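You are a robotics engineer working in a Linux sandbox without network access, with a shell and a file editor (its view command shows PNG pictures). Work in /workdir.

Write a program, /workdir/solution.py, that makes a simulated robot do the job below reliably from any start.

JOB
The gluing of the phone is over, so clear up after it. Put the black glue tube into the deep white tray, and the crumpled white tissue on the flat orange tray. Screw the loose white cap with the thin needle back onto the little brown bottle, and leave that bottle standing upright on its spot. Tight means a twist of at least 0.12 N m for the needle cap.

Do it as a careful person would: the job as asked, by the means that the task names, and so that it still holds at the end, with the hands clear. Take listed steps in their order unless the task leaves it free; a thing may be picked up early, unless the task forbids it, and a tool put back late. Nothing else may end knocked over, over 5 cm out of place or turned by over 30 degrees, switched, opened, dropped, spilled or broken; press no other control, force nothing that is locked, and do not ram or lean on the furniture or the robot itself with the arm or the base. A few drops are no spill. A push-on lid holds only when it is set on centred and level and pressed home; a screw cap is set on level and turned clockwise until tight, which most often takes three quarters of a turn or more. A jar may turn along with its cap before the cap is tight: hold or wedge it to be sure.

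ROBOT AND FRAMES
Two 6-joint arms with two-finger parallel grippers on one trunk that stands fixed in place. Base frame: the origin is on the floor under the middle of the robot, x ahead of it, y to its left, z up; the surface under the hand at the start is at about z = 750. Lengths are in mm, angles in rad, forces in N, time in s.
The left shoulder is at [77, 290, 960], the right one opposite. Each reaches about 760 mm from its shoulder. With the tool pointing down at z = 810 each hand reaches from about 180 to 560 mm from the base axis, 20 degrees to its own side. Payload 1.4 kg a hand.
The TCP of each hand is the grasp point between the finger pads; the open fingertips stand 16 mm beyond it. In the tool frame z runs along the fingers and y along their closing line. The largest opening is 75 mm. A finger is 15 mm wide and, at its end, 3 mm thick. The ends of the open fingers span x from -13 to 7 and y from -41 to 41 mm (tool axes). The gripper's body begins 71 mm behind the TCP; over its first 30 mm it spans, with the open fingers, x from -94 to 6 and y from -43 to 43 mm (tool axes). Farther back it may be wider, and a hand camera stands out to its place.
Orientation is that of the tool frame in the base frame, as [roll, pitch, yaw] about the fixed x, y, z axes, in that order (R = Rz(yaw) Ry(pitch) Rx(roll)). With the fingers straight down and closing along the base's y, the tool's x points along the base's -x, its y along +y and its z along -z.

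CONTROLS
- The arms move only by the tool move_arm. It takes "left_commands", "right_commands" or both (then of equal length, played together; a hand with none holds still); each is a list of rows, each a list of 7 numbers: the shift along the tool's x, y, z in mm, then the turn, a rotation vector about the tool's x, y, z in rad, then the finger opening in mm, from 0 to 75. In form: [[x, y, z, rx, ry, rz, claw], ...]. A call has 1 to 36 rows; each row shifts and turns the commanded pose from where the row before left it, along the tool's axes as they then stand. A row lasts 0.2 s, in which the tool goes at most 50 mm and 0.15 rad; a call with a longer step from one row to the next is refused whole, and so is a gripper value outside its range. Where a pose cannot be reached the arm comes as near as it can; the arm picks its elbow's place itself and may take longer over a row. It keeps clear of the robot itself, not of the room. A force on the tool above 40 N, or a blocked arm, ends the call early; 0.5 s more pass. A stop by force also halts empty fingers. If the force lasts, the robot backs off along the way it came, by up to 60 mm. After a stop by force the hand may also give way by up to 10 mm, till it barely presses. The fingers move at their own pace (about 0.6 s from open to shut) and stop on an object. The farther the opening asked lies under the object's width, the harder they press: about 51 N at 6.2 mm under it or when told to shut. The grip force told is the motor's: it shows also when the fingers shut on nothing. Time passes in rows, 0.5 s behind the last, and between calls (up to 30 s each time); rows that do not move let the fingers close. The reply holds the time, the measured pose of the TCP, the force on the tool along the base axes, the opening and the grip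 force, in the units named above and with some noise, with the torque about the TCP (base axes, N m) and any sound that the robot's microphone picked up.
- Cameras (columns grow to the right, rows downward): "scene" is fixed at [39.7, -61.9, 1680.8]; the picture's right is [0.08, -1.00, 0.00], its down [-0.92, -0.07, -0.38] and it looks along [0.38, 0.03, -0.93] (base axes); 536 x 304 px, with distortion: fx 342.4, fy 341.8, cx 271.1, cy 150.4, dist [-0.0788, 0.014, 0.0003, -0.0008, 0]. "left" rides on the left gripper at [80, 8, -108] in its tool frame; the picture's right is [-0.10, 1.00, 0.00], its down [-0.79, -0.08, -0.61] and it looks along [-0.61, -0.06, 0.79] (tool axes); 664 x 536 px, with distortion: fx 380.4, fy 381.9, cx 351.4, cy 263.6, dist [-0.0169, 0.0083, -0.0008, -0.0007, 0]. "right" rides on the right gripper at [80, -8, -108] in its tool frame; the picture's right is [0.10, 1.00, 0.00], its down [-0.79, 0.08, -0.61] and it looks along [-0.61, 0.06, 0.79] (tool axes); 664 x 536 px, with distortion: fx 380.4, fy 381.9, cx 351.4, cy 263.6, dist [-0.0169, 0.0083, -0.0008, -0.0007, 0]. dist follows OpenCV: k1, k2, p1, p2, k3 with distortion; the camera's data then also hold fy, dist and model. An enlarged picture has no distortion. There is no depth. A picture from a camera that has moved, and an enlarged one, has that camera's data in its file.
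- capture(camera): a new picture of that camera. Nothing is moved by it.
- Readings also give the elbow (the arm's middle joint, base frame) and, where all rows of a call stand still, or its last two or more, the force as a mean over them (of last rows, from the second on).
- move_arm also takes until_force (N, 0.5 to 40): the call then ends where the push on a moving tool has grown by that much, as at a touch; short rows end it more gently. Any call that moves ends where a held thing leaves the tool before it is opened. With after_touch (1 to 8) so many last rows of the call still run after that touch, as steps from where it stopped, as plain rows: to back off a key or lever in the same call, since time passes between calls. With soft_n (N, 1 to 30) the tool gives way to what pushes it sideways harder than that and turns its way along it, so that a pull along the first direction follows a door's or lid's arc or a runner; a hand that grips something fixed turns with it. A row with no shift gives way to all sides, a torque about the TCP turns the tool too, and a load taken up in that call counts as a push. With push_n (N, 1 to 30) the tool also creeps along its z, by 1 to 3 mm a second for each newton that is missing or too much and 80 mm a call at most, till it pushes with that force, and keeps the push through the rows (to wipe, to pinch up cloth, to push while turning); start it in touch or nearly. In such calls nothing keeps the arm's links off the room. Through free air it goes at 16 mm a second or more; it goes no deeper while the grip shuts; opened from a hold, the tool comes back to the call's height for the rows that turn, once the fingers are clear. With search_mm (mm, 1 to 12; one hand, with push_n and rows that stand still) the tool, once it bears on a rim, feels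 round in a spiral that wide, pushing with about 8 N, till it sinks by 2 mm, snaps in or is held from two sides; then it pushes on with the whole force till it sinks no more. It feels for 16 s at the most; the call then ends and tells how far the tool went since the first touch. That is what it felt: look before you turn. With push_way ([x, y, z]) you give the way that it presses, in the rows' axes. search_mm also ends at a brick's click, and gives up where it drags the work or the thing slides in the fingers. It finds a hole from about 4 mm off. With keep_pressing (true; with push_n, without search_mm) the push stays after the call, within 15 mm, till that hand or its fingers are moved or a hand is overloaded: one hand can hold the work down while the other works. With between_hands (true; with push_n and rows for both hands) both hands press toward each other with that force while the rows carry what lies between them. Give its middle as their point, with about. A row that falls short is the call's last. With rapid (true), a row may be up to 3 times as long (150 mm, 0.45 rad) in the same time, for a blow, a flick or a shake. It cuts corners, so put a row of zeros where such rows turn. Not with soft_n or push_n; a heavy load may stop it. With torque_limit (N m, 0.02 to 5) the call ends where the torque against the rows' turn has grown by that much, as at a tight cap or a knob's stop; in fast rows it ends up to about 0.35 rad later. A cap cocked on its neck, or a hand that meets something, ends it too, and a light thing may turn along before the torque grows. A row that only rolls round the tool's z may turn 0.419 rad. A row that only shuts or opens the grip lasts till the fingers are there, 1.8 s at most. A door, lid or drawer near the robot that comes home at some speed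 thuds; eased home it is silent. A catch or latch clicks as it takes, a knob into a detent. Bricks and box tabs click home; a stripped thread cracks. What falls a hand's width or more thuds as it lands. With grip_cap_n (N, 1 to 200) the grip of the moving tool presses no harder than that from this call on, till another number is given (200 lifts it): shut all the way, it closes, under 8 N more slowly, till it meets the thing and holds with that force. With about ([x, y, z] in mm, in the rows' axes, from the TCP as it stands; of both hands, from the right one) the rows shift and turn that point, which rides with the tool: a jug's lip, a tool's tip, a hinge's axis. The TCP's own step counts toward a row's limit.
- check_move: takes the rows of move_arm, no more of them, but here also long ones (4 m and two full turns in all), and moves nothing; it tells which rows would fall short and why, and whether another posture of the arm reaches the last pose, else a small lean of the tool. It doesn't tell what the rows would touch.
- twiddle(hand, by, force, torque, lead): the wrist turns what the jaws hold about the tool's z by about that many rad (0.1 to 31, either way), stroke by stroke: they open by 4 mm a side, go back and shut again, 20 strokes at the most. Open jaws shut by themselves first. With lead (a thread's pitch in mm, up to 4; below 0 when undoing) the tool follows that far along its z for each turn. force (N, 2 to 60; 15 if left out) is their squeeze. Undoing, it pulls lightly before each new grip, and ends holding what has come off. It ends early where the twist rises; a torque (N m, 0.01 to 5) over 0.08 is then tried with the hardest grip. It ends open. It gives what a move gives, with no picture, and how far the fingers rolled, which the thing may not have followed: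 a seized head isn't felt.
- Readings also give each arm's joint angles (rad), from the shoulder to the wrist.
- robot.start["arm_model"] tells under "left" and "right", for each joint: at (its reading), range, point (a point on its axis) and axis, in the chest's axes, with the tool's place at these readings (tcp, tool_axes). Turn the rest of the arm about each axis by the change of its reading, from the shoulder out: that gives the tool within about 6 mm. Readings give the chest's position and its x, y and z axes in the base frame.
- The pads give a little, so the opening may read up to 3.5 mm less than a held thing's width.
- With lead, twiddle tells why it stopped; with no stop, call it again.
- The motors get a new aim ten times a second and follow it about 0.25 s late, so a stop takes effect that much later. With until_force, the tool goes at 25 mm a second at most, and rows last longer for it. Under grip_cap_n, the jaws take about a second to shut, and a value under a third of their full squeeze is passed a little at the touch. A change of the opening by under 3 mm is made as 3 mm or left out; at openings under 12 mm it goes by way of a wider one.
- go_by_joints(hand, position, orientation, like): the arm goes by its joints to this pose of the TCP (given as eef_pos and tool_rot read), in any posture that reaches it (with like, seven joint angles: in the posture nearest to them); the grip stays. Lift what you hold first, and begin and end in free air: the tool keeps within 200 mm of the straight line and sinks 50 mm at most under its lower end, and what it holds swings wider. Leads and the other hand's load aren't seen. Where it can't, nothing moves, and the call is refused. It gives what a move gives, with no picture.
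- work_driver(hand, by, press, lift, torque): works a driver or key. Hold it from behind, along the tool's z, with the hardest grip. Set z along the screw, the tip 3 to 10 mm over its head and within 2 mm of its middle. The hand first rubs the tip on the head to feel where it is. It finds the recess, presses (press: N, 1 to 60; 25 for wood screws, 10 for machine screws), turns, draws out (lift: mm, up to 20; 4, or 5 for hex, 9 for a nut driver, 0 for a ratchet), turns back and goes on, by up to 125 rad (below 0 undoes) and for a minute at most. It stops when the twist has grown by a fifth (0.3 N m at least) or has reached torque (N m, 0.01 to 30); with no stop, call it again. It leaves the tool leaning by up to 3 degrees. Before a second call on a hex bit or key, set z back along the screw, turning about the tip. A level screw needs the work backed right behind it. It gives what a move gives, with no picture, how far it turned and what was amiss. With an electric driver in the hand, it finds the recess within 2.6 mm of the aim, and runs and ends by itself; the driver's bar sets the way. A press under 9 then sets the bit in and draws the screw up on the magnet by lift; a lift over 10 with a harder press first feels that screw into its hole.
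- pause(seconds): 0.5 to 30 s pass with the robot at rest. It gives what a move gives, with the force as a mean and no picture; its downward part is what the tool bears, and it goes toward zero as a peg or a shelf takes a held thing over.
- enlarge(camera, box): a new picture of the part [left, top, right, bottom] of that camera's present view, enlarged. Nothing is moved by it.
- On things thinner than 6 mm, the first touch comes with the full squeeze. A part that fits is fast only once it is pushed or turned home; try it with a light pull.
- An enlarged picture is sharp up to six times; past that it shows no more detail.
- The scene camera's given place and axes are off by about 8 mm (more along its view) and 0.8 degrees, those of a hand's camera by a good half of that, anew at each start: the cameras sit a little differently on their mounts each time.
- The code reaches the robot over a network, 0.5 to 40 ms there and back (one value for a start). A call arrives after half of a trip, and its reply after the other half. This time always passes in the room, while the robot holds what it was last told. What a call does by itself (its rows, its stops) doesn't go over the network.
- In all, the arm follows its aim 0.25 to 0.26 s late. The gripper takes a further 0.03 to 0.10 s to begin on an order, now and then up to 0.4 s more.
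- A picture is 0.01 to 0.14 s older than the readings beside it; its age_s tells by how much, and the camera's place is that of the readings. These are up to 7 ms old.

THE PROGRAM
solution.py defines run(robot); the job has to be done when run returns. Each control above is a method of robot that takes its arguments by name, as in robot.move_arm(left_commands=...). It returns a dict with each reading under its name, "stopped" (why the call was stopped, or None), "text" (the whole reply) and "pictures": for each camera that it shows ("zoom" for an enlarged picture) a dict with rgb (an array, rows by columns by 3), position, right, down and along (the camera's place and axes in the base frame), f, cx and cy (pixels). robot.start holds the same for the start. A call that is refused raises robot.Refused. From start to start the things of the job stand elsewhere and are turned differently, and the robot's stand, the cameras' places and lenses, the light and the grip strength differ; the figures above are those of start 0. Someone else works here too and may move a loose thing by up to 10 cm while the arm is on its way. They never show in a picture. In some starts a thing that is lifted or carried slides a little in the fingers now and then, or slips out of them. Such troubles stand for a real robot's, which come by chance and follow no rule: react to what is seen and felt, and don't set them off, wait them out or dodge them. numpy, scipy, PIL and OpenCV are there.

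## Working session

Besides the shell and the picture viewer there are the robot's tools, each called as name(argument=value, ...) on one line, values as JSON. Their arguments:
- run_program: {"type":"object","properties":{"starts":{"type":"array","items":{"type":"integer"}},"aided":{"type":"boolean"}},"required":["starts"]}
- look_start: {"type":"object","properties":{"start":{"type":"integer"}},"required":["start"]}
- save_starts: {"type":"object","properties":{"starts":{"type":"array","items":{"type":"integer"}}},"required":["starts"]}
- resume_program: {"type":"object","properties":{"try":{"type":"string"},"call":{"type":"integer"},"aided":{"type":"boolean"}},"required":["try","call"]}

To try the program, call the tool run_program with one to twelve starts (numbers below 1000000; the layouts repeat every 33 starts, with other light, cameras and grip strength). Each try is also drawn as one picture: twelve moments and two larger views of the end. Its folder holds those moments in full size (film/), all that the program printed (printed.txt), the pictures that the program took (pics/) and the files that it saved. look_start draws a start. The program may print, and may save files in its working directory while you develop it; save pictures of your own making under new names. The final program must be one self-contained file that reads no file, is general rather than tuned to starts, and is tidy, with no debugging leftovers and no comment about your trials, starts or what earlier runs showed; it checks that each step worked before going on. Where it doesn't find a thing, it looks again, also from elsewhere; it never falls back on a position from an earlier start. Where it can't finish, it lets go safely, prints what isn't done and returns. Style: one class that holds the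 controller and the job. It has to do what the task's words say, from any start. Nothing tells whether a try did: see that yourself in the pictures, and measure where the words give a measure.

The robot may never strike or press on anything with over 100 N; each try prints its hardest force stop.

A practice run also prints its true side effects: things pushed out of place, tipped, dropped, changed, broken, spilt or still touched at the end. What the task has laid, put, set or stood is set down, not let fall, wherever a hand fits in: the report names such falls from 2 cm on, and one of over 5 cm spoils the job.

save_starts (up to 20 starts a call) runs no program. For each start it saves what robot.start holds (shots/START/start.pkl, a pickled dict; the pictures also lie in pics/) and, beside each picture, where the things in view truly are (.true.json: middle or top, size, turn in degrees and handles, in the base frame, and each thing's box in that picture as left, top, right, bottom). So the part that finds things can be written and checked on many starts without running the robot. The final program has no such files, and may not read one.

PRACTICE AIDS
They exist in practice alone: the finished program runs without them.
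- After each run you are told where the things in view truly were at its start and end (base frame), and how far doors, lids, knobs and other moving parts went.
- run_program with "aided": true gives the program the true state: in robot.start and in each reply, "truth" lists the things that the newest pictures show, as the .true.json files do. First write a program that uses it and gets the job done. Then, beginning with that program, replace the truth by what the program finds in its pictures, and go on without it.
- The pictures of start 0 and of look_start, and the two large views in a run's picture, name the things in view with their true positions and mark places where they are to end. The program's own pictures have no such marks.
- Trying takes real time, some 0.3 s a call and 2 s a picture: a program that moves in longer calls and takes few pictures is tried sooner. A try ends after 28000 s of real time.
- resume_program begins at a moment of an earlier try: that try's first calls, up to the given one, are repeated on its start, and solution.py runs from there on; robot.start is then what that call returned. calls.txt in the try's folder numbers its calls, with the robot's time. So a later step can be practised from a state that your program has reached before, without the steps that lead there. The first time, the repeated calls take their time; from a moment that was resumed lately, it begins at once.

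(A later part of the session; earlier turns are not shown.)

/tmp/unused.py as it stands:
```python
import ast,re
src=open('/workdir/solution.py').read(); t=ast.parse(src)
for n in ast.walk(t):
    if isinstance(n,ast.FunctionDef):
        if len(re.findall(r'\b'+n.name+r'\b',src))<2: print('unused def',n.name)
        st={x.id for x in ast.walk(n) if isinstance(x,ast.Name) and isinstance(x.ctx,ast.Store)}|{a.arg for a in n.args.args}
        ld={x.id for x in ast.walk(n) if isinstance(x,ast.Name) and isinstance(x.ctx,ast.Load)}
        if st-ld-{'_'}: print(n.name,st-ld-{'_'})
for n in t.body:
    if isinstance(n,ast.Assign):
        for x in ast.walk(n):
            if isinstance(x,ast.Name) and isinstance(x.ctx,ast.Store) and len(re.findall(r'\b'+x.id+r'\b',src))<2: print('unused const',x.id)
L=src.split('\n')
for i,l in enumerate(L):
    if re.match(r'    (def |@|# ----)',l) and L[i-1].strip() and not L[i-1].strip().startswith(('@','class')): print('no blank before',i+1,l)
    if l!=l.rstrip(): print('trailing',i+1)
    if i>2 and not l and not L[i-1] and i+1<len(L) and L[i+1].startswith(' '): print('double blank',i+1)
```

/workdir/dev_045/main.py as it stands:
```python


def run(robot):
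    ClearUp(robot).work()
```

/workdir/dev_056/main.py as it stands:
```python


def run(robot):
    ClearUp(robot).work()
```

View /tmp/m.png

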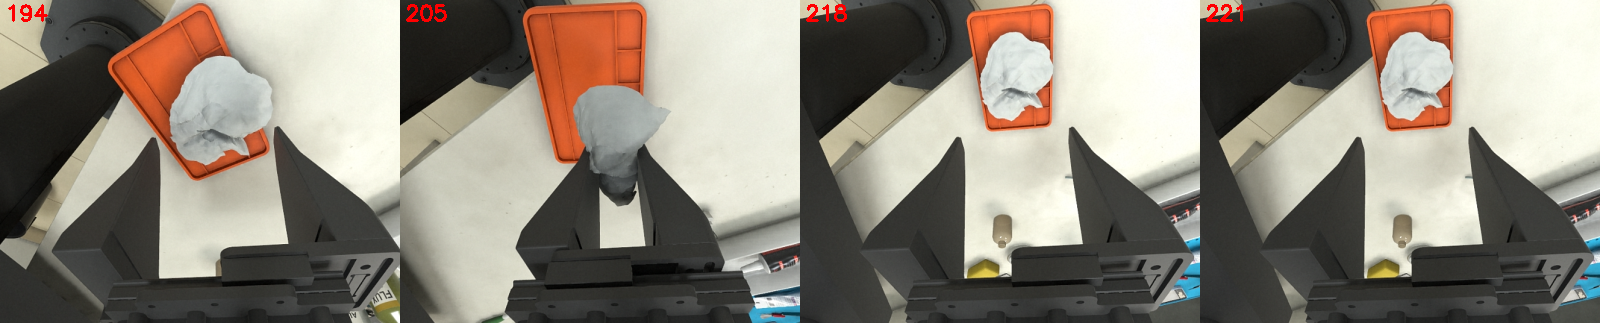

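```bash
cd /workdir && cat dev/final.sh && bash dev/final.sh && wc -l solution.py && python3 /tmp/unused.py; awk 'length>120' solution.py; grep -niE "trace|dbg|truth" solution.py; python3 -c "import ast;ast.parse(open('solution.py').read())" && diff <(cat final_v1.py) solution.py
```

```text
#!/bin/bash
cd /workdir/dev; cat p?_*.py main.py | grep -v '# DBG$' > /workdir/solution.py
1689 solution.py
unused def __init__
245c245
<         first = np.array([-outward, 0.6, 1.7, 0.9, np.pi / 2, self.wrap(heading - outward)])
---
>         first = np.array([-outward * arm.side, 0.6, 1.7, 0.9, np.pi / 2, self.wrap(heading - outward) * arm.side])
693a694,700
>     def best_fit(self, view, shape, poses, spread, hidden):
>         """The best fit from any of these poses. A poor one may have stopped halfway, so it is taken further."""
>         fits = sorted((self.fit(view, shape, pose, spread, hidden) for pose in poses), key=lambda fit: -fit[1])
>         if fits[0][1] < 0.7:
>             fits.append(self.fit(view, shape, fits[0][0], spread, hidden))
>         return max(fits, key=lambda fit: fit[1])
> 
777,778c784
<         pose, share = self.fit(view, CAP, best[1], spread, hidden)
<         return pose, share, best[0]
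---
>         return *self.best_fit(view, CAP, [best[1]], spread, hidden), best[0]
780c786
<     def find_bottle(self, view, guess, reach, hidden=None, lean=0.03):
---
>     def find_bottle(self, view, guess, reach, hidden, lean=0.03):
791,792c797
<         pose, share = self.fit(view, BOTTLE, pose, [4, 4, 4, lean, lean], hidden)
<         return pose, share, score
---
>         return *self.best_fit(view, BOTTLE, [pose, self.frame(guess)], [4, 4, 4, lean, lean], hidden), score
1041c1046
<             lifted = lifted @ self.frame(turn=pose[:3, :3]) @ self.frame(turn=-UP * excess)
---
>             lifted = lifted @ self.frame(turn=pose[:3, :3]) @ self.frame(turn=UP * excess * arm.side)
1366,1372c1371,1375
<     def see_bottle(self, hand, view, cap, reach):
<         """The standing bottle in this enlarged picture, beside or under a cap at this pose."""
<         last, hidden = self.where(BROWN_BOTTLE), self.covered(view, self.solids(NEEDLE_CAP, cap))
<         pose, share, score = self.find_bottle(view, last[:3, 3], reach, hidden)
<         if share < 0.6 or score < 0.9:
<             rise = max(self.bench + 130 - view.tool[2, 3], 0)
<             self.line(hand, self.raised(hand, self.true_tool(hand), rise), pace=0.5, rest=1)
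---
>     def note_bottle(self, hand, pose, share, score):
>         """Takes in a close sighting of the bottle that stands free. After a poor one, it is sought from higher up."""
>         if share < 0.55 or score < 0.8:
>             here = self.true_tool(hand)
>             self.line(hand, self.raised(hand, here, max(self.bench + 130 - here[2, 3], 0)), pace=0.5, rest=1)
1376d1378
<         return pose
1398c1400,1403
<             neck = self.carry(self.see_bottle(hand, view, cap, 12), 49 * UP)
---
>             hidden = self.covered(view, self.solids(NEEDLE_CAP, cap))
>             bottle, share, score = self.find_bottle(view, self.where(BROWN_BOTTLE)[:3, 3], 12, hidden)
>             self.note_bottle(hand, bottle, share, score)
>             neck = self.carry(bottle, 49 * UP)
1446,1460c1451,1466
<     def see_capped(self, hand, reach=8):
<         """The cap on the bottle, which stands or hangs from this hand, and how high its foot is above the bottle's."""
<         load = self.arms[hand].load
<         if load:
<             guess = self.true_tool(hand) @ load.pose
<             self.strap = self.bearing(-guess[:3, 0])
<         else:
<             guess = self.where(BROWN_BOTTLE) @ self.frame(SEATED * UP, UP * (self.strap + np.pi))
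<         view = self.zoom(hand, self.carry(guess, -5 * UP), 85)
<         if load:
<             hidden = self.covered(view, self.solids(NEEDLE_CAP, guess))
<             bottle = self.find_bottle(view, self.carry(guess, -SEATED * UP), reach, hidden, 0.1)[0]
<         else:
<             bottle = self.see_bottle(hand, view, guess, reach)
<         cap, share = self.fit(view, CAP, bottle @ self.frame(44 * UP), (0.7, 0.7, 3, 0.03, 0.03), self.covered(view))
---
>     def see_capped(self, hand, load=None):
>         """The cap on the bottle, which stands free or is gripped by it as this load, and how high its foot sits."""
>         def on(bottle, height=SEATED):
>             return bottle @ self.frame(height * UP, UP * (self.strap + np.pi))
> 
>         def under(cap, reach):
>             hidden = self.covered(view, self.solids(NEEDLE_CAP, cap))
>             return self.find_bottle(view, self.carry(cap, -SEATED * UP), reach, hidden, 0.1 if load else 0.03)
> 
>         load = load or self.arms[hand].load
>         guess = self.true_tool(hand) @ load.pose if load else on(self.frame(self.where(BROWN_BOTTLE)[:3, 3]))
>         view, self.strap = self.zoom(hand, self.carry(guess, -5 * UP), 85), self.bearing(-guess[:3, 0])
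>         bottle, shown, score = under(on(under(guess, 6 if load else 12)[0]), 3)
>         if not load:
>             self.note_bottle(hand, bottle, shown, score)
>         cap, share = self.best_fit(view, CAP, [on(bottle, SEATED + 1)], (0.7, 0.7, 3, 0.03, 0.03), self.covered(view))
1463c1469
<         if share < 0.5 or np.linalg.norm(seat[:2]) > 2.5 or seat[2] > 47.5:
---
>         if min(share, shown) < 0.5 or np.linalg.norm(seat[:2]) > 2.5 or seat[2] > 47.5:
1466,1468c1472,1473
<             cap = bottle @ self.frame(seat[2] * UP, UP * (self.strap + np.pi))
<             load.pose = np.linalg.inv(view.tool) @ cap
<             return cap, seat[2]
---
>             load.pose = np.linalg.inv(view.tool) @ on(bottle, seat[2])
>             return on(bottle, seat[2]), seat[2]
1488c1493
<             cap = self.see_capped(hand, 12)[0]
---
>             cap = self.see_capped(hand)[0]
1494c1499
<         return hand, ahead
---
>         return hand, ahead, Bag(name=BROWN_BOTTLE, pose=np.linalg.inv(self.true_tool(hand)) @ cap)
1499,1500c1504,1505
<             hand, ahead = self.grip_capped()
<             cap, height = self.see_capped(hand)
---
>             hand, ahead, load = self.grip_capped()
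>             cap, height = self.see_capped(hand, load)
1503c1508,1509
<                 cap, height = self.see_capped(hand)
---
>                 cap, height = self.see_capped(hand, load)
>             self.things[BROWN_BOTTLE] = self.frame(self.carry(cap, -height * UP))
1505,1507c1511,1512
<                 here = self.true_tool(hand)
<                 self.arms[hand].load = Bag(name=BROWN_BOTTLE, pose=np.linalg.inv(here) @ cap, home=here)
<                 self.line(hand, self.raised(hand, here, 15), pace=0.2, rest=1)
---
>                 self.arms[hand].load, load.home = load, self.true_tool(hand)
>                 self.line(hand, self.raised(hand, load.home, 15), pace=0.2, rest=1)
```

```bash
cd /workdir && cp solution.py final_v2.py && cp -r dev dev_061 && echo ok
```

```text
ok
```

run_program(starts=[221,222,223,224,225,226,227,228,229,230,231,232])

```text
start 221: the program ran to its end; ended at 551 s after 423 calls; force stops 0; side effects: none; picture: runs/061_start221/film.png
truly, at the start (base frame, mm): black glue tube middle [592.0, 137.0, 760.0], turned 161.0 degrees; white tray top [675.0, -62.0, 753.0], turned 45.0 degrees; crumpled tissue middle [638.0, 267.0, 758.0]; silicone parts tray middle [339.0, 95.0, 755.0], turned -44.0 degrees; needle bottle middle [424.0, -33.0, 774.0], turned -175.0 degrees; alcohol pad tin middle [424.0, -219.0, 757.0], turned 45.0 degrees; cleaning sponge middle [353.0, -283.0, 761.0]; lid middle [541.0, -220.0, 860.0], turned -135.0 degrees; needle cap middle [482.0, -6.0, 763.0], turned 48.0 degrees; alcohol bottle middle [541.0, -220.0, 806.0], turned -135.0 degrees; big plastic cup middle [503.0, -275.0, 785.0], turned 45.0 degrees; small plastic cup middle [458.0, -317.0, 770.0], turned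 45.0 degrees; lid middle [593.0, -188.0, 831.0], turned -135.0 degrees; spare battery middle [399.0, -357.0, 752.0], turned 49.0 degrees; flux bottle middle [593.0, -188.0, 791.0], turned -135.0 degrees; toothbrush middle [251.0, -378.0, 758.0], turned 49.0 degrees
truly, at the end (base frame, mm): black glue tube middle [662.0, -76.0, 764.0], turned 152.0 degrees; white tray top [674.0, -59.0, 753.0], turned 45.0 degrees; crumpled tissue middle [338.0, 82.0, 766.0]; silicone parts tray middle [339.0, 95.0, 755.0], turned -44.0 degrees; needle bottle middle [420.0, -32.0, 774.0], turned -46.0 degrees; toothbrush middle [251.0, -378.0, 758.0], turned 49.0 degrees; spare battery middle [307.0, -442.0, 752.0], turned 40.0 degrees; heating plate middle [170.0, -594.0, 790.0], turned 45.0 degrees; cleaning sponge middle [353.0, -283.0, 761.0]; heat dial middle [242.0, -624.0, 777.0], turned to 0.0 degrees (shut 0.0, open 180.0); spare battery middle [399.0, -357.0, 752.0], turned 49.0 degrees; small plastic cup middle [458.0, -317.0, 770.0], turned 45.0 degrees; alcohol pad tin middle [424.0, -219.0, 757.0], turned 45.0 degrees; job sheet middle [457.0, -585.0, 752.0], its own corners [[452.0, -672.0, 750.0], [539.0, -614.0, 752.0], [462.0, -497.0, 752.0], [375.0, -555.0, 752.0]], 100% lying open; big plastic cup middle [503.0, -275.0, 785.0], turned 45.0 degrees; lid middle [541.0, -220.0, 860.0], turned -135.0 degrees
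truly, parts that move: heat dial turns from 0 (shut) to 180 (open) degrees: 0 at the start, 0 to 0 on the way, 0 at the end; holder jaw slides from 0 (shut) to 35 (open) mm: -0 at the start, -0 to -0 on the way, -0 at the end; fan switch slides from 0 (shut) to 6 (open) mm: 0 at the start, 0 to 0 on the way, 0 at the end
Setback: the cap sits aslant in the fingers
Done.

start 222: the program ran to its end; ended at 365 s after 242 calls; force stops 0; side effects: none; picture: runs/061_start222/film.png
truly, at the start (base frame, mm): black glue tube middle [321.0, 116.0, 760.0], turned -154.0 degrees; white tray top [474.0, 44.0, 753.0], turned 90.0 degrees; crumpled tissue middle [262.0, 240.0, 758.0]; silicone parts tray middle [227.0, -117.0, 755.0], turned -52.0 degrees; needle bottle middle [378.0, -221.0, 774.0], turned 34.0 degrees; lid middle [538.0, -173.0, 860.0], turned -90.0 degrees; lid middle [340.0, 440.0, 782.0], turned 90.0 degrees; lid middle [340.0, 380.0, 782.0], turned 90.0 degrees; tip cleaner jar middle [340.0, 440.0, 767.0], turned 90.0 degrees; solder mask jar middle [340.0, 380.0, 767.0], turned 90.0 degrees; alcohol pad tin middle [455.0, -255.0, 757.0], turned 90.0 degrees; lid middle [340.0, 320.0, 782.0], turned 90.0 degrees; alcohol bottle middle [538.0, -173.0, 806.0], turned -90.0 degrees; lid middle [552.0, -114.0, 831.0], turned -90.0 degrees; solder paste jar middle [340.0, 320.0, 767.0], turned 90.0 degrees; big plastic cup middle [550.0, -239.0, 785.0], turned 90.0 degrees
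truly, at the end (base frame, mm): black glue tube middle [476.0, 51.0, 764.0], turned -40.0 degrees; white tray top [474.0, 44.0, 753.0], turned 90.0 degrees; crumpled tissue middle [223.0, -124.0, 767.0]; silicone parts tray middle [227.0, -117.0, 755.0], turned -52.0 degrees; needle bottle middle [372.0, -221.0, 774.0], turned 86.0 degrees; lid middle [340.0, 380.0, 782.0], turned 90.0 degrees; lid middle [340.0, 440.0, 782.0], turned 90.0 degrees; lid middle [340.0, 320.0, 782.0], turned 90.0 degrees; solder mask jar middle [340.0, 380.0, 767.0], turned 90.0 degrees; tip cleaner jar middle [340.0, 440.0, 767.0], turned 90.0 degrees; solder paste jar middle [340.0, 320.0, 767.0], turned 90.0 degrees; needle cap middle [387.0, -208.0, 798.0], turned -105.0 degrees; cleaning sponge middle [450.0, -350.0, 761.0]; toothbrush middle [445.0, -490.0, 758.0], turned 94.0 degrees; alcohol pad tin middle [455.0, -255.0, 757.0], turned 90.0 degrees; bench power supply middle [487.0, 368.0, 803.0], turned 90.0 degrees
truly, parts that move: focus knob turns from -150 (shut) to 150 (open) degrees: -0.8 at the start, -0.8 to -0.8 on the way, -0.8 at the end; fan switch slides from 0 (shut) to 6 (open) mm: 0 at the start, 0 to 0 on the way, 0 at the end; fan rotor turns from 0 (shut) to 360 (open) degrees: 0 at the start, 0 to 0 on the way, 0 at the end
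Done.

start 223: the program ran to its end; ended at 487 s after 310 calls; force stops 0; side effects: none; picture: runs/061_start223/film.png
truly, at the start (base frame, mm): black glue tube middle [321.0, 116.0, 760.0], turned -154.0 degrees; white tray top [488.0, 44.0, 753.0], turned 93.0 degrees; crumpled tissue middle [262.0, 240.0, 758.0]; silicone parts tray middle [232.0, -94.0, 755.0], turned 8.0 degrees; needle bottle middle [397.0, -187.0, 774.0], turned -25.0 degrees; cap of the black glue tube middle [270.0, 146.0, 766.0], turned -154.0 degrees; power supply plug middle [455.0, 225.0, 783.0], turned 90.0 degrees; needle cap middle [345.0, -63.0, 763.0], turned 93.0 degrees; lid middle [538.0, -173.0, 860.0], turned -90.0 degrees; lid middle [340.0, 320.0, 782.0], turned 90.0 degrees; white tray middle [488.0, 44.0, 766.0], turned 93.0 degrees; solder paste jar middle [340.0, 320.0, 767.0], turned 90.0 degrees; lid middle [552.0, -114.0, 831.0], turned -90.0 degrees; alcohol pad tin middle [455.0, -255.0, 757.0], turned 90.0 degrees; power supply mains cord middle [481.0, 270.0, 763.0]; alcohol bottle middle [538.0, -173.0, 806.0], turned -90.0 degrees
truly, at the end (base frame, mm): black glue tube middle [486.0, 30.0, 764.0], turned 138.0 degrees; white tray top [488.0, 44.0, 753.0], turned 93.0 degrees; crumpled tissue middle [236.0, -96.0, 766.0]; silicone parts tray middle [232.0, -94.0, 755.0], turned 8.0 degrees; needle bottle middle [398.0, -187.0, 774.0], turned 29.0 degrees; lid middle [340.0, 440.0, 782.0], turned 90.0 degrees; lid middle [340.0, 380.0, 782.0], turned 90.0 degrees; lid middle [340.0, 320.0, 782.0], turned 90.0 degrees; solder mask jar middle [340.0, 380.0, 767.0], turned 90.0 degrees; solder paste jar middle [340.0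, 320.0, 767.0], turned 90.0 degrees; cleaning sponge middle [450.0, -350.0, 761.0]; toothbrush middle [445.0, -490.0, 758.0], turned 94.0 degrees; needle cap middle [414.0, -173.0, 798.0], turned -106.0 degrees; bench power supply middle [487.0, 368.0, 803.0], turned 90.0 degrees; solder station plug middle [470.0, 505.0, 783.0], turned 90.0 degrees; alcohol pad tin middle [455.0, -255.0, 757.0], turned 90.0 degrees
truly, parts that move: focus knob turns from -150 (shut) to 150 (open) degrees: -0.8 at the start, -0.8 to -0.8 on the way, -0.8 at the end; fan switch slides from 0 (shut) to 6 (open) mm: 0 at the start, 0 to 0 on the way, 0 at the end
Setback: the tissue is out of reach
Done.

start 224: the program ran to its end; ended at 405 s after 255 calls; force stops 0; side effects: none; picture: runs/061_start224/film.png
truly, at the start (base frame, mm): black glue tube middle [321.0, 116.0, 760.0], turned -154.0 degrees; white tray top [521.0, 33.0, 753.0], turned 90.0 degrees; crumpled tissue middle [262.0, 240.0, 758.0]; silicone parts tray middle [215.0, -91.0, 755.0], turned -75.0 degrees; needle bottle middle [336.0, -137.0, 774.0], turned -32.0 degrees; cap of the black glue tube middle [270.0, 146.0, 766.0], turned -154.0 degrees; power supply plug middle [455.0, 225.0, 783.0], turned 90.0 degrees; needle cap middle [345.0, -63.0, 763.0], turned 93.0 degrees; lid middle [340.0, 320.0, 782.0], turned 90.0 degrees; solder paste jar middle [340.0, 320.0, 767.0], turned 90.0 degrees; power supply mains cord middle [481.0, 270.0, 763.0]; white tray middle [521.0, 33.0, 766.0], turned 90.0 degrees; lid middle [538.0, -173.0, 860.0], turned -90.0 degrees; lid middle [340.0, 380.0, 782.0], turned 90.0 degrees; test lead end middle [549.0, 174.0, 754.0], turned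 90.0 degrees; lid middle [552.0, -114.0, 831.0], turned -90.0 degrees
truly, at the end (base frame, mm): black glue tube middle [524.0, 33.0, 764.0], turned 161.0 degrees; white tray top [517.0, 32.0, 753.0], turned 90.0 degrees; crumpled tissue middle [212.0, -93.0, 766.0]; silicone parts tray middle [215.0, -91.0, 755.0], turned -75.0 degrees; needle bottle middle [329.0, -140.0, 774.0], turned 14.0 degrees; lid middle [340.0, 440.0, 782.0], turned 90.0 degrees; lid middle [340.0, 380.0, 782.0], turned 90.0 degrees; tip cleaner jar middle [340.0, 440.0, 767.0], turned 90.0 degrees; lid middle [340.0, 320.0, 782.0], turned 90.0 degrees; solder mask jar middle [340.0, 380.0, 767.0], turned 90.0 degrees; solder paste jar middle [340.0, 320.0, 767.0], turned 90.0 degrees; cleaning sponge middle [450.0, -350.0, 761.0]; toothbrush middle [445.0, -490.0, 758.0], turned 94.0 degrees; needle cap middle [344.0, -126.0, 798.0], turned -104.0 degrees; solder station plug middle [470.0, 505.0, 783.0], turned 90.0 degrees; bench power supply middle [487.0, 368.0, 803.0], turned 90.0 degrees
truly, parts that move: focus knob turns from -150 (shut) to 150 (open) degrees: -0.8 at the start, -0.8 to -0.8 on the way, -0.8 at the end; holder jaw slides from 0 (shut) to 35 (open) mm: -0 at the start, -0 to -0 on the way, -0 at the end; fan switch slides from 0 (shut) to 6 (open) mm: 0 at the start, 0 to 0 on the way, 0 at the end
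Setback: the left arm was stopped: stopped in row 9 (left hand): the held thing left the tool; the commanded pose is now the measured one
Setback: the glue tube has been moved
Done.

start 225: the program ran to its end; ended at 333 s after 208 calls; force stops 0; side effects: none; picture: runs/061_start225/film.png
truly, at the start (base frame, mm): black glue tube middle [321.0, 116.0, 760.0], turned -154.0 degrees; white tray top [521.0, 33.0, 753.0], turned 90.0 degrees; crumpled tissue middle [262.0, 240.0, 758.0]; silicone parts tray middle [185.0, -75.0, 755.0], turned 18.0 degrees; needle bottle middle [284.0, -195.0, 774.0], turned 49.0 degrees; cap of the black glue tube middle [270.0, 146.0, 766.0], turned -154.0 degrees; power supply plug middle [455.0, 225.0, 783.0], turned 90.0 degrees; needle cap middle [345.0, -63.0, 763.0], turned 93.0 degrees; lid middle [340.0, 320.0, 782.0], turned 90.0 degrees; lid middle [538.0, -173.0, 860.0], turned -90.0 degrees; solder paste jar middle [340.0, 320.0, 767.0], turned 90.0 degrees; lid middle [552.0, -114.0, 831.0], turned -90.0 degrees; alcohol pad tin middle [455.0, -255.0, 757.0], turned 90.0 degrees; power supply mains cord middle [481.0, 270.0, 763.0]; lid middle [340.0, 380.0, 782.0], turned 90.0 degrees; alcohol bottle middle [538.0, -173.0, 806.0], turned -90.0 degrees
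truly, at the end (base frame, mm): black glue tube middle [522.0, 37.0, 764.0], turned -33.0 degrees; white tray top [521.0, 33.0, 753.0], turned 90.0 degrees; crumpled tissue middle [184.0, -82.0, 766.0]; silicone parts tray middle [185.0, -75.0, 755.0], turned 18.0 degrees; needle bottle middle [284.0, -196.0, 774.0], turned 125.0 degrees; lid middle [340.0, 440.0, 782.0], turned 90.0 degrees; lid middle [340.0, 380.0, 782.0], turned 90.0 degrees; lid middle [340.0, 320.0, 782.0], turned 90.0 degrees; tip cleaner jar middle [340.0, 440.0, 767.0], turned 90.0 degrees; solder mask jar middle [340.0, 380.0, 767.0], turned 90.0 degrees; solder paste jar middle [340.0, 320.0, 767.0], turned 90.0 degrees; needle cap middle [300.0, -183.0, 798.0], turned -111.0 degrees; cleaning sponge middle [450.0, -350.0, 761.0]; toothbrush middle [445.0, -490.0, 758.0], turned 94.0 degrees; bench power supply middle [487.0, 368.0, 803.0], turned 90.0 degrees; solder station plug middle [470.0, 505.0, 783.0], turned 90.0 degrees
truly, parts that move: focus knob turns from -150 (shut) to 150 (open) degrees: -0.8 at the start, -0.8 to -0.8 on the way, -0.8 at the end; fan switch slides from 0 (shut) to 6 (open) mm: 0 at the start, 0 to 0 on the way, 0 at the end; fan rotor turns from 0 (shut) to 360 (open) degrees: 0 at the start, 0 to 0 on the way, 0 at the end
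Done.

start 226: the program ran to its end; ended at 509 s after 325 calls; force stops 0; side effects: none; picture: runs/061_start226/film.png
truly, at the start (base frame, mm): black glue tube middle [321.0, 166.0, 760.0], turned -154.0 degrees; white tray top [521.0, 83.0, 753.0], turned 90.0 degrees; crumpled tissue middle [262.0, 290.0, 758.0]; silicone parts tray middle [233.0, -65.0, 755.0], turned -177.0 degrees; needle bottle middle [377.0, -233.0, 774.0], turned -51.0 degrees; cap of the black glue tube middle [270.0, 196.0, 766.0], turned -154.0 degrees; lid middle [538.0, -123.0, 860.0], turned -90.0 degrees; needle cap middle [345.0, -13.0, 763.0], turned 93.0 degrees; power supply plug middle [455.0, 275.0, 783.0], turned 90.0 degrees; alcohol pad tin middle [455.0, -205.0, 757.0], turned 90.0 degrees; lid middle [552.0, -64.0, 831.0], turned -90.0 degrees; alcohol bottle middle [538.0, -123.0, 806.0], turned -90.0 degrees; lid middle [340.0, 370.0, 782.0], turned 90.0 degrees; cleaning sponge middle [450.0, -300.0, 761.0]; white tray middle [521.0, 83.0, 766.0], turned 90.0 degrees; solder paste jar middle [340.0, 370.0, 767.0], turned 90.0 degrees
truly, at the end (base frame, mm): black glue tube middle [517.0, 77.0, 764.0], turned 151.0 degrees; white tray top [510.0, 91.0, 753.0], turned 97.0 degrees; crumpled tissue middle [234.0, -70.0, 766.0]; silicone parts tray middle [233.0, -65.0, 755.0], turned -177.0 degrees; needle bottle middle [377.0, -231.0, 774.0], turned 56.0 degrees; lid middle [340.0, 430.0, 782.0], turned 90.0 degrees; lid middle [340.0, 370.0, 782.0], turned 90.0 degrees; lid middle [340.0, 490.0, 782.0], turned 90.0 degrees; solder mask jar middle [340.0, 430.0, 767.0], turned 90.0 degrees; solder paste jar middle [340.0, 370.0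, 767.0], turned 90.0 degrees; tip cleaner jar middle [340.0, 490.0, 767.0], turned 90.0 degrees; needle cap middle [385.0, -212.0, 798.0], turned -79.0 degrees; toothbrush middle [445.0, -440.0, 758.0], turned 94.0 degrees; cleaning sponge middle [450.0, -300.0, 761.0]; bench power supply middle [487.0, 418.0, 803.0], turned 90.0 degrees; power supply plug middle [455.0, 275.0, 783.0], turned 90.0 degrees
truly, parts that move: focus knob turns from -150 (shut) to 150 (open) degrees: -0.8 at the start, -0.8 to -0.8 on the way, -0.8 at the end; holder jaw slides from 0 (shut) to 35 (open) mm: -0 at the start, -0 to -0 on the way, -0 at the end; fan rotor turns from 0 (shut) to 360 (open) degrees: 0 at the start, 0 to 0 on the way, 0 at the end; fan switch slides from 0 (shut) to 6 (open) mm: 0 at the start, 0 to 0 on the way, 0 at the end
Setback: the left arm was stopped: stopped in row 14 (left hand): the held thing left the tool; the commanded pose is now the measured one
Setback: the glue tube has been moved
Setback: the fingers missed the glue tube
Setback: the glue tube has been moved
Done.

start 227: the program ran to its end; ended at 1213 s after 754 calls; force stops 1, the hardest at 41 N; side effects: needle bottle tipped; needle bottle was pushed out of place; picture: runs/061_start227/film.png
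truly, at the start (base frame, mm): black glue tube middle [321.0, 116.0, 760.0], turned -154.0 degrees; white tray top [521.0, 33.0, 753.0], turned 90.0 degrees; crumpled tissue middle [262.0, 240.0, 758.0]; silicone parts tray middle [232.0, -111.0, 755.0], turned 119.0 degrees; needle bottle middle [344.0, -130.0, 774.0], turned -25.0 degrees; lid middle [538.0, -173.0, 860.0], turned -90.0 degrees; alcohol pad tin middle [455.0, -255.0, 757.0], turned 90.0 degrees; cap of the black glue tube middle [270.0, 146.0, 766.0], turned -154.0 degrees; needle cap middle [345.0, -63.0, 763.0], turned 93.0 degrees; alcohol bottle middle [538.0, -173.0, 806.0], turned -90.0 degrees; lid middle [552.0, -114.0, 831.0], turned -90.0 degrees; cleaning sponge middle [450.0, -350.0, 761.0]; big plastic cup middle [550.0, -239.0, 785.0], turned 90.0 degrees; flux bottle middle [552.0, -114.0, 791.0], turned -90.0 degrees; small plastic cup middle [548.0, -300.0, 770.0], turned 90.0 degrees; lid middle [340.0, 320.0, 782.0], turned 90.0 degrees
truly, at the end (base frame, mm): black glue tube middle [527.0, 34.0, 764.0], turned -41.0 degrees; white tray top [521.0, 33.0, 753.0], turned 90.0 degrees; crumpled tissue middle [189.0, -133.0, 773.0]; silicone parts tray middle [199.0, -149.0, 755.0], turned 121.0 degrees; needle bottle middle [329.0, -75.0, 765.0], turned -37.0 degrees; lid middle [340.0, 380.0, 782.0], turned 90.0 degrees; lid middle [340.0, 440.0, 782.0], turned 90.0 degrees; lid middle [340.0, 320.0, 782.0], turned 90.0 degrees; solder mask jar middle [340.0, 380.0, 767.0], turned 90.0 degrees; tip cleaner jar middle [340.0, 440.0, 767.0], turned 90.0 degrees; solder paste jar middle [340.0, 320.0, 767.0], turned 90.0 degrees; bench power supply middle [487.0, 368.0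, 803.0], turned 90.0 degrees; cleaning sponge middle [450.0, -350.0, 761.0]; toothbrush middle [445.0, -490.0, 758.0], turned 94.0 degrees; power supply plug middle [455.0, 225.0, 783.0], turned 90.0 degrees; power supply mains cord middle [481.0, 270.0, 763.0]
truly, parts that move: fan switch slides from 0 (shut) to 6 (open) mm: 0 at the start, 0 to 0 on the way, 0 at the end; fan rotor turns from 0 (shut) to 360 (open) degrees: 0 at the start, 0 to 0 on the way, 0 at the end
Setback: the orange tray has been moved
Setback: the tissue is no longer where it was
Setback: the tissue is not to be seen
Setback: the tissue is not to be seen
Setback: the tissue is not to be seen
Setback: the tissue is not to be seen
Setback: the tissue is not to be seen
Setback: the tissue is not to be seen
Setback: the tissue is not to be seen
Setback: the tissue is not to be seen
Setback: the tissue is not to be seen
Setback: the bottle is no longer where it was
Setback: the right arm fell short
Setback: the right arm fell short
Setback: the right arm fell short
Setback: the right arm fell short
Setback: the right arm was stopped: stopped in row 4 (right hand): the force on the tool passed its limit at 41 N (the readings are from after the stop); the commanded pose is now the measured one
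Setback: the right arm fell short
Setback: the right arm fell short
Setback: the right arm fell short
Setback: the bottle has been moved
Setback: the bottle has been moved
Setback: the bottle has been moved
Not done: the tissue is not on the orange tray; the cap is not tight on the standing bottle

start 228: the program ran to its end; ended at 375 s after 300 calls; force stops 0; side effects: none; picture: runs/061_start228/film.png
truly, at the start (base frame, mm): black glue tube middle [321.0, 116.0, 760.0], turned -154.0 degrees; white tray top [521.0, 33.0, 753.0], turned 90.0 degrees; crumpled tissue middle [262.0, 240.0, 758.0]; silicone parts tray middle [209.0, -70.0, 755.0], turned 164.0 degrees; needle bottle middle [331.0, -231.0, 774.0], turned -61.0 degrees; lid middle [538.0, -173.0, 860.0], turned -90.0 degrees; alcohol pad tin middle [455.0, -255.0, 757.0], turned 90.0 degrees; cap of the black glue tube middle [270.0, 146.0, 766.0], turned -154.0 degrees; needle cap middle [345.0, -63.0, 763.0], turned 93.0 degrees; lid middle [552.0, -114.0, 831.0], turned -90.0 degrees; alcohol bottle middle [538.0, -173.0, 806.0], turned -90.0 degrees; cleaning sponge middle [450.0, -350.0, 761.0]; big plastic cup middle [550.0, -239.0, 785.0], turned 90.0 degrees; flux bottle middle [552.0, -114.0, 791.0], turned -90.0 degrees; small plastic cup middle [548.0, -300.0, 770.0], turned 90.0 degrees; power supply plug middle [455.0, 225.0, 783.0], turned 90.0 degrees
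truly, at the end (base frame, mm): black glue tube middle [522.0, 37.0, 764.0], turned -33.0 degrees; white tray top [521.0, 33.0, 753.0], turned 90.0 degrees; crumpled tissue middle [212.0, -77.0, 766.0]; silicone parts tray middle [209.0, -70.0, 755.0], turned 164.0 degrees; needle bottle middle [329.0, -234.0, 774.0], turned 15.0 degrees; lid middle [340.0, 380.0, 782.0], turned 90.0 degrees; lid middle [340.0, 440.0, 782.0], turned 90.0 degrees; lid middle [340.0, 320.0, 782.0], turned 90.0 degrees; solder mask jar middle [340.0, 380.0, 767.0], turned 90.0 degrees; tip cleaner jar middle [340.0, 440.0, 767.0], turned 90.0 degrees; solder paste jar middle [340.0, 320.0, 767.0], turned 90.0 degrees; needle cap middle [347.0, -224.0, 798.0], turned -118.0 degrees; bench power supply middle [487.0, 368.0, 803.0], turned 90.0 degrees; cleaning sponge middle [450.0, -350.0, 761.0]; toothbrush middle [445.0, -490.0, 758.0], turned 94.0 degrees; power supply plug middle [455.0, 225.0, 783.0], turned 90.0 degrees
truly, parts that move: focus knob turns from -150 (shut) to 150 (open) degrees: -0.8 at the start, -0.8 to -0.8 on the way, -0.8 at the end; fan switch slides from 0 (shut) to 6 (open) mm: 0 at the start, 0 to 0 on the way, 0 at the end; fan rotor turns from 0 (shut) to 360 (open) degrees: 0 at the start, 0 to 0 on the way, 0 at the end
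Done.

start 229: the program ran to its end; ended at 462 s after 354 calls; force stops 0; side effects: none; picture: runs/061_start229/film.png
truly, at the start (base frame, mm): black glue tube middle [321.0, 66.0, 760.0], turned -154.0 degrees; white tray top [521.0, -17.0, 753.0], turned 90.0 degrees; crumpled tissue middle [262.0, 190.0, 758.0]; silicone parts tray middle [241.0, -92.0, 755.0], turned -134.0 degrees; needle bottle middle [351.0, -295.0, 774.0], turned 88.0 degrees; cap of the black glue tube middle [270.0, 96.0, 766.0], turned -154.0 degrees; lid middle [538.0, -223.0, 860.0], turned -90.0 degrees; needle cap middle [345.0, -113.0, 763.0], turned 93.0 degrees; power supply plug middle [455.0, 175.0, 783.0], turned 90.0 degrees; alcohol pad tin middle [455.0, -305.0, 757.0], turned 90.0 degrees; lid middle [340.0, 270.0, 782.0], turned 90.0 degrees; lid middle [552.0, -164.0, 831.0], turned -90.0 degrees; alcohol bottle middle [538.0, -223.0, 806.0], turned -90.0 degrees; solder paste jar middle [340.0, 270.0, 767.0], turned 90.0 degrees; cleaning sponge middle [450.0, -400.0, 761.0]; big plastic cup middle [550.0, -289.0, 785.0], turned 90.0 degrees
truly, at the end (base frame, mm): black glue tube middle [523.0, -8.0, 764.0], turned -27.0 degrees; white tray top [521.0, -17.0, 753.0], turned 90.0 degrees; crumpled tissue middle [243.0, -94.0, 766.0]; silicone parts tray middle [241.0, -92.0, 755.0], turned -134.0 degrees; needle bottle middle [349.0, -295.0, 774.0], turned 8.0 degrees; lid middle [340.0, 390.0, 782.0], turned 90.0 degrees; lid middle [340.0, 330.0, 782.0], turned 90.0 degrees; tip cleaner jar middle [340.0, 390.0, 767.0], turned 90.0 degrees; needle cap middle [337.0, -312.0, 798.0], turned 85.0 degrees; solder mask jar middle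 [340.0, 330.0, 767.0], turned 90.0 degrees; lid middle [340.0, 270.0, 782.0], turned 90.0 degrees; solder paste jar middle [340.0, 270.0, 767.0], turned 90.0 degrees; solder station plug middle [470.0, 455.0, 783.0], turned 90.0 degrees; cleaning sponge middle [450.0, -400.0, 761.0]; bench power supply middle [487.0, 318.0, 803.0], turned 90.0 degrees; alcohol pad tin middle [455.0, -305.0, 757.0], turned 90.0 degrees
truly, parts that move: focus knob turns from -150 (shut) to 150 (open) degrees: -0.8 at the start, -0.8 to -0.8 on the way, -0.8 at the end; fan switch slides from 0 (shut) to 6 (open) mm: 0 at the start, 0 to 0 on the way, 0 at the end; lamp switch slides from 0 (shut) to 6 (open) mm: -0 at the start, -0 to -0 on the way, -0 at the end; top left parts cabinet drawer slides from 0 (shut) to 125 (open) mm: 0 at the start, 0 to 0 on the way, 0 at the end; bottom left parts cabinet drawer slides from 0 (shut) to 125 (open) mm: 0 at the start, 0 to 0 on the way, 0 at the end
Done.

start 230: the program ran to its end; ended at 313 s after 196 calls; force stops 0; side effects: none; picture: runs/061_start230/film.png
truly, at the start (base frame, mm): black glue tube middle [321.0, 116.0, 760.0], turned -154.0 degrees; white tray top [521.0, 33.0, 753.0], turned 90.0 degrees; crumpled tissue middle [262.0, 240.0, 758.0]; silicone parts tray middle [269.0, -127.0, 755.0], turned -81.0 degrees; needle bottle middle [387.0, -182.0, 774.0], turned -148.0 degrees; cap of the black glue tube middle [270.0, 146.0, 766.0], turned -154.0 degrees; lid middle [538.0, -173.0, 860.0], turned -90.0 degrees; needle cap middle [345.0, -63.0, 763.0], turned 93.0 degrees; lid middle [552.0, -114.0, 831.0], turned -90.0 degrees; alcohol pad tin middle [455.0, -255.0, 757.0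], turned 90.0 degrees; alcohol bottle middle [538.0, -173.0, 806.0], turned -90.0 degrees; power supply plug middle [455.0, 225.0, 783.0], turned 90.0 degrees; lid middle [340.0, 320.0, 782.0], turned 90.0 degrees; flux bottle middle [552.0, -114.0, 791.0], turned -90.0 degrees; solder paste jar middle [340.0, 320.0, 767.0], turned 90.0 degrees; big plastic cup middle [550.0, -239.0, 785.0], turned 90.0 degrees
truly, at the end (base frame, mm): black glue tube middle [519.0, 50.0, 764.0], turned -33.0 degrees; white tray top [521.0, 33.0, 753.0], turned 90.0 degrees; crumpled tissue middle [275.0, -137.0, 767.0]; silicone parts tray middle [269.0, -127.0, 755.0], turned -81.0 degrees; needle bottle middle [384.0, -185.0, 774.0], turned -62.0 degrees; lid middle [340.0, 440.0, 782.0], turned 90.0 degrees; lid middle [340.0, 380.0, 782.0], turned 90.0 degrees; lid middle [340.0, 320.0, 782.0], turned 90.0 degrees; tip cleaner jar middle [340.0, 440.0, 767.0], turned 90.0 degrees; solder mask jar middle [340.0, 380.0, 767.0], turned 90.0 degrees; solder paste jar middle [340.0, 320.0, 767.0], turned 90.0 degrees; cleaning sponge middle [450.0, -350.0, 761.0]; needle cap middle [399.0, -170.0, 798.0], turned -101.0 degrees; toothbrush middle [445.0, -490.0, 758.0], turned 94.0 degrees; top left parts cabinet drawer middle [245.0, 748.0, 982.0], slid to 0.0 (shut 0.0, open 125.0); bench power supply middle [487.0, 368.0, 803.0], turned 90.0 degrees
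truly, parts that move: voltage dial turns from 0 (shut) to 180 (open) degrees: 0 at the start, 0 to 0 on the way, 0 at the end; focus knob turns from -150 (shut) to 150 (open) degrees: -0.8 at the start, -0.8 to -0.8 on the way, -0.8 at the end; top left parts cabinet drawer slides from 0 (shut) to 125 (open) mm: 0 at the start, 0 to 0 on the way, 0 at the end; fan switch slides from 0 (shut) to 6 (open) mm: 0 at the start, 0 to 0 on the way, 0 at the end; fan rotor turns from 0 (shut) to 360 (open) degrees: 0 at the start, 0 to 0 on the way, 0 at the end
Done.

start 231: the program ran to its end; ended at 363 s after 224 calls; force stops 0; side effects: none; picture: runs/061_start231/film.png
truly, at the start (base frame, mm): black glue tube middle [321.0, 116.0, 760.0], turned -154.0 degrees; white tray top [521.0, 33.0, 753.0], turned 90.0 degrees; crumpled tissue middle [262.0, 240.0, 758.0]; silicone parts tray middle [238.0, -104.0, 755.0], turned 30.0 degrees; needle bottle middle [347.0, -251.0, 774.0], turned 59.0 degrees; lid middle [340.0, 440.0, 782.0], turned 90.0 degrees; lid middle [340.0, 380.0, 782.0], turned 90.0 degrees; tip cleaner jar middle [340.0, 440.0, 767.0], turned 90.0 degrees; needle cap middle [345.0, -63.0, 763.0], turned 93.0 degrees; solder mask jar middle [340.0, 380.0, 767.0], turned 90.0 degrees; lid middle [340.0, 320.0, 782.0], turned 90.0 degrees; lid middle [538.0, -173.0, 860.0], turned -90.0 degrees; solder paste jar middle [340.0, 320.0, 767.0], turned 90.0 degrees; lid middle [552.0, -114.0, 831.0], turned -90.0 degrees; solder station plug middle [470.0, 505.0, 783.0], turned 90.0 degrees; alcohol pad tin middle [455.0, -255.0, 757.0], turned 90.0 degrees
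truly, at the end (base frame, mm): black glue tube middle [522.0, 40.0, 764.0], turned -41.0 degrees; white tray top [521.0, 33.0, 753.0], turned 90.0 degrees; crumpled tissue middle [241.0, -100.0, 766.0]; silicone parts tray middle [238.0, -104.0, 755.0], turned 30.0 degrees; needle bottle middle [347.0, -251.0, 774.0], turned 135.0 degrees; lid middle [340.0, 380.0, 782.0], turned 90.0 degrees; lid middle [340.0, 440.0, 782.0], turned 90.0 degrees; lid middle [340.0, 320.0, 782.0], turned 90.0 degrees; solder mask jar middle [340.0, 380.0, 767.0], turned 90.0 degrees; tip cleaner jar middle [340.0, 440.0, 767.0], turned 90.0 degrees; solder paste jar middle [340.0, 320.0, 767.0], turned 90.0 degrees; needle cap middle [365.0, -240.0, 798.0], turned -117.0 degrees; bench power supply middle [487.0, 368.0, 803.0], turned 90.0 degrees; cleaning sponge middle [450.0, -350.0, 761.0]; solder station plug middle [470.0, 505.0, 783.0], turned 90.0 degrees; toothbrush middle [445.0, -490.0, 758.0], turned 94.0 degrees
truly, parts that move: focus knob turns from -150 (shut) to 150 (open) degrees: -0.8 at the start, -0.8 to -0.8 on the way, -0.8 at the end; fan switch slides from 0 (shut) to 6 (open) mm: 0 at the start, 0 to 0 on the way, 0 at the end; fan rotor turns from 0 (shut) to 360 (open) degrees: 0 at the start, 0 to 0 on the way, 0 at the end
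Done.

start 232: the program ran to its end; ended at 325 s after 202 calls; force stops 0; side effects: none; picture: runs/061_start232/film.png
truly, at the start (base frame, mm): black glue tube middle [321.0, 116.0, 760.0], turned -154.0 degrees; white tray top [521.0, 33.0, 753.0], turned 90.0 degrees; crumpled tissue middle [262.0, 240.0, 758.0]; silicone parts tray middle [214.0, -76.0, 755.0], turned 171.0 degrees; needle bottle middle [343.0, -160.0, 774.0], turned 62.0 degrees; cap of the black glue tube middle [270.0, 146.0, 766.0], turned -154.0 degrees; needle cap middle [345.0, -63.0, 763.0], turned 93.0 degrees; power supply plug middle [455.0, 225.0, 783.0], turned 90.0 degrees; lid middle [538.0, -173.0, 860.0], turned -90.0 degrees; lid middle [552.0, -114.0, 831.0], turned -90.0 degrees; alcohol pad tin middle [455.0, -255.0, 757.0], turned 90.0 degrees; lid middle [340.0, 320.0, 782.0], turned 90.0 degrees; alcohol bottle middle [538.0, -173.0, 806.0], turned -90.0 degrees; white tray middle [521.0, 33.0, 766.0], turned 90.0 degrees; solder paste jar middle [340.0, 320.0, 767.0], turned 90.0 degrees; flux bottle middle [552.0, -114.0, 791.0], turned -90.0 degrees
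truly, at the end (base frame, mm): black glue tube middle [523.0, 40.0, 764.0], turned -35.0 degrees; white tray top [521.0, 33.0, 753.0], turned 90.0 degrees; crumpled tissue middle [219.0, -75.0, 766.0]; silicone parts tray middle [214.0, -76.0, 755.0], turned 171.0 degrees; needle bottle middle [336.0, -161.0, 774.0], turned 150.0 degrees; lid middle [340.0, 380.0, 782.0], turned 90.0 degrees; lid middle [340.0, 440.0, 782.0], turned 90.0 degrees; lid middle [340.0, 320.0, 782.0], turned 90.0 degrees; solder mask jar middle [340.0, 380.0, 767.0], turned 90.0 degrees; tip cleaner jar middle [340.0, 440.0, 767.0], turned 90.0 degrees; solder paste jar middle [340.0, 320.0, 767.0], turned 90.0 degrees; cleaning sponge middle [450.0, -350.0, 761.0]; needle cap middle [351.0, -146.0, 798.0], turned -102.0 degrees; bench power supply middle [487.0, 368.0, 803.0], turned 90.0 degrees; toothbrush middle [445.0, -490.0, 758.0], turned 94.0 degrees; solder station plug middle [470.0, 505.0, 783.0], turned 90.0 degrees
truly, parts that move: fan switch slides from 0 (shut) to 6 (open) mm: 0 at the start, 0 to 0 on the way, 0 at the end; fan rotor turns from 0 (shut) to 360 (open) degrees: 0 at the start, 0 to 0 on the way, 0 at the end
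Done.
```

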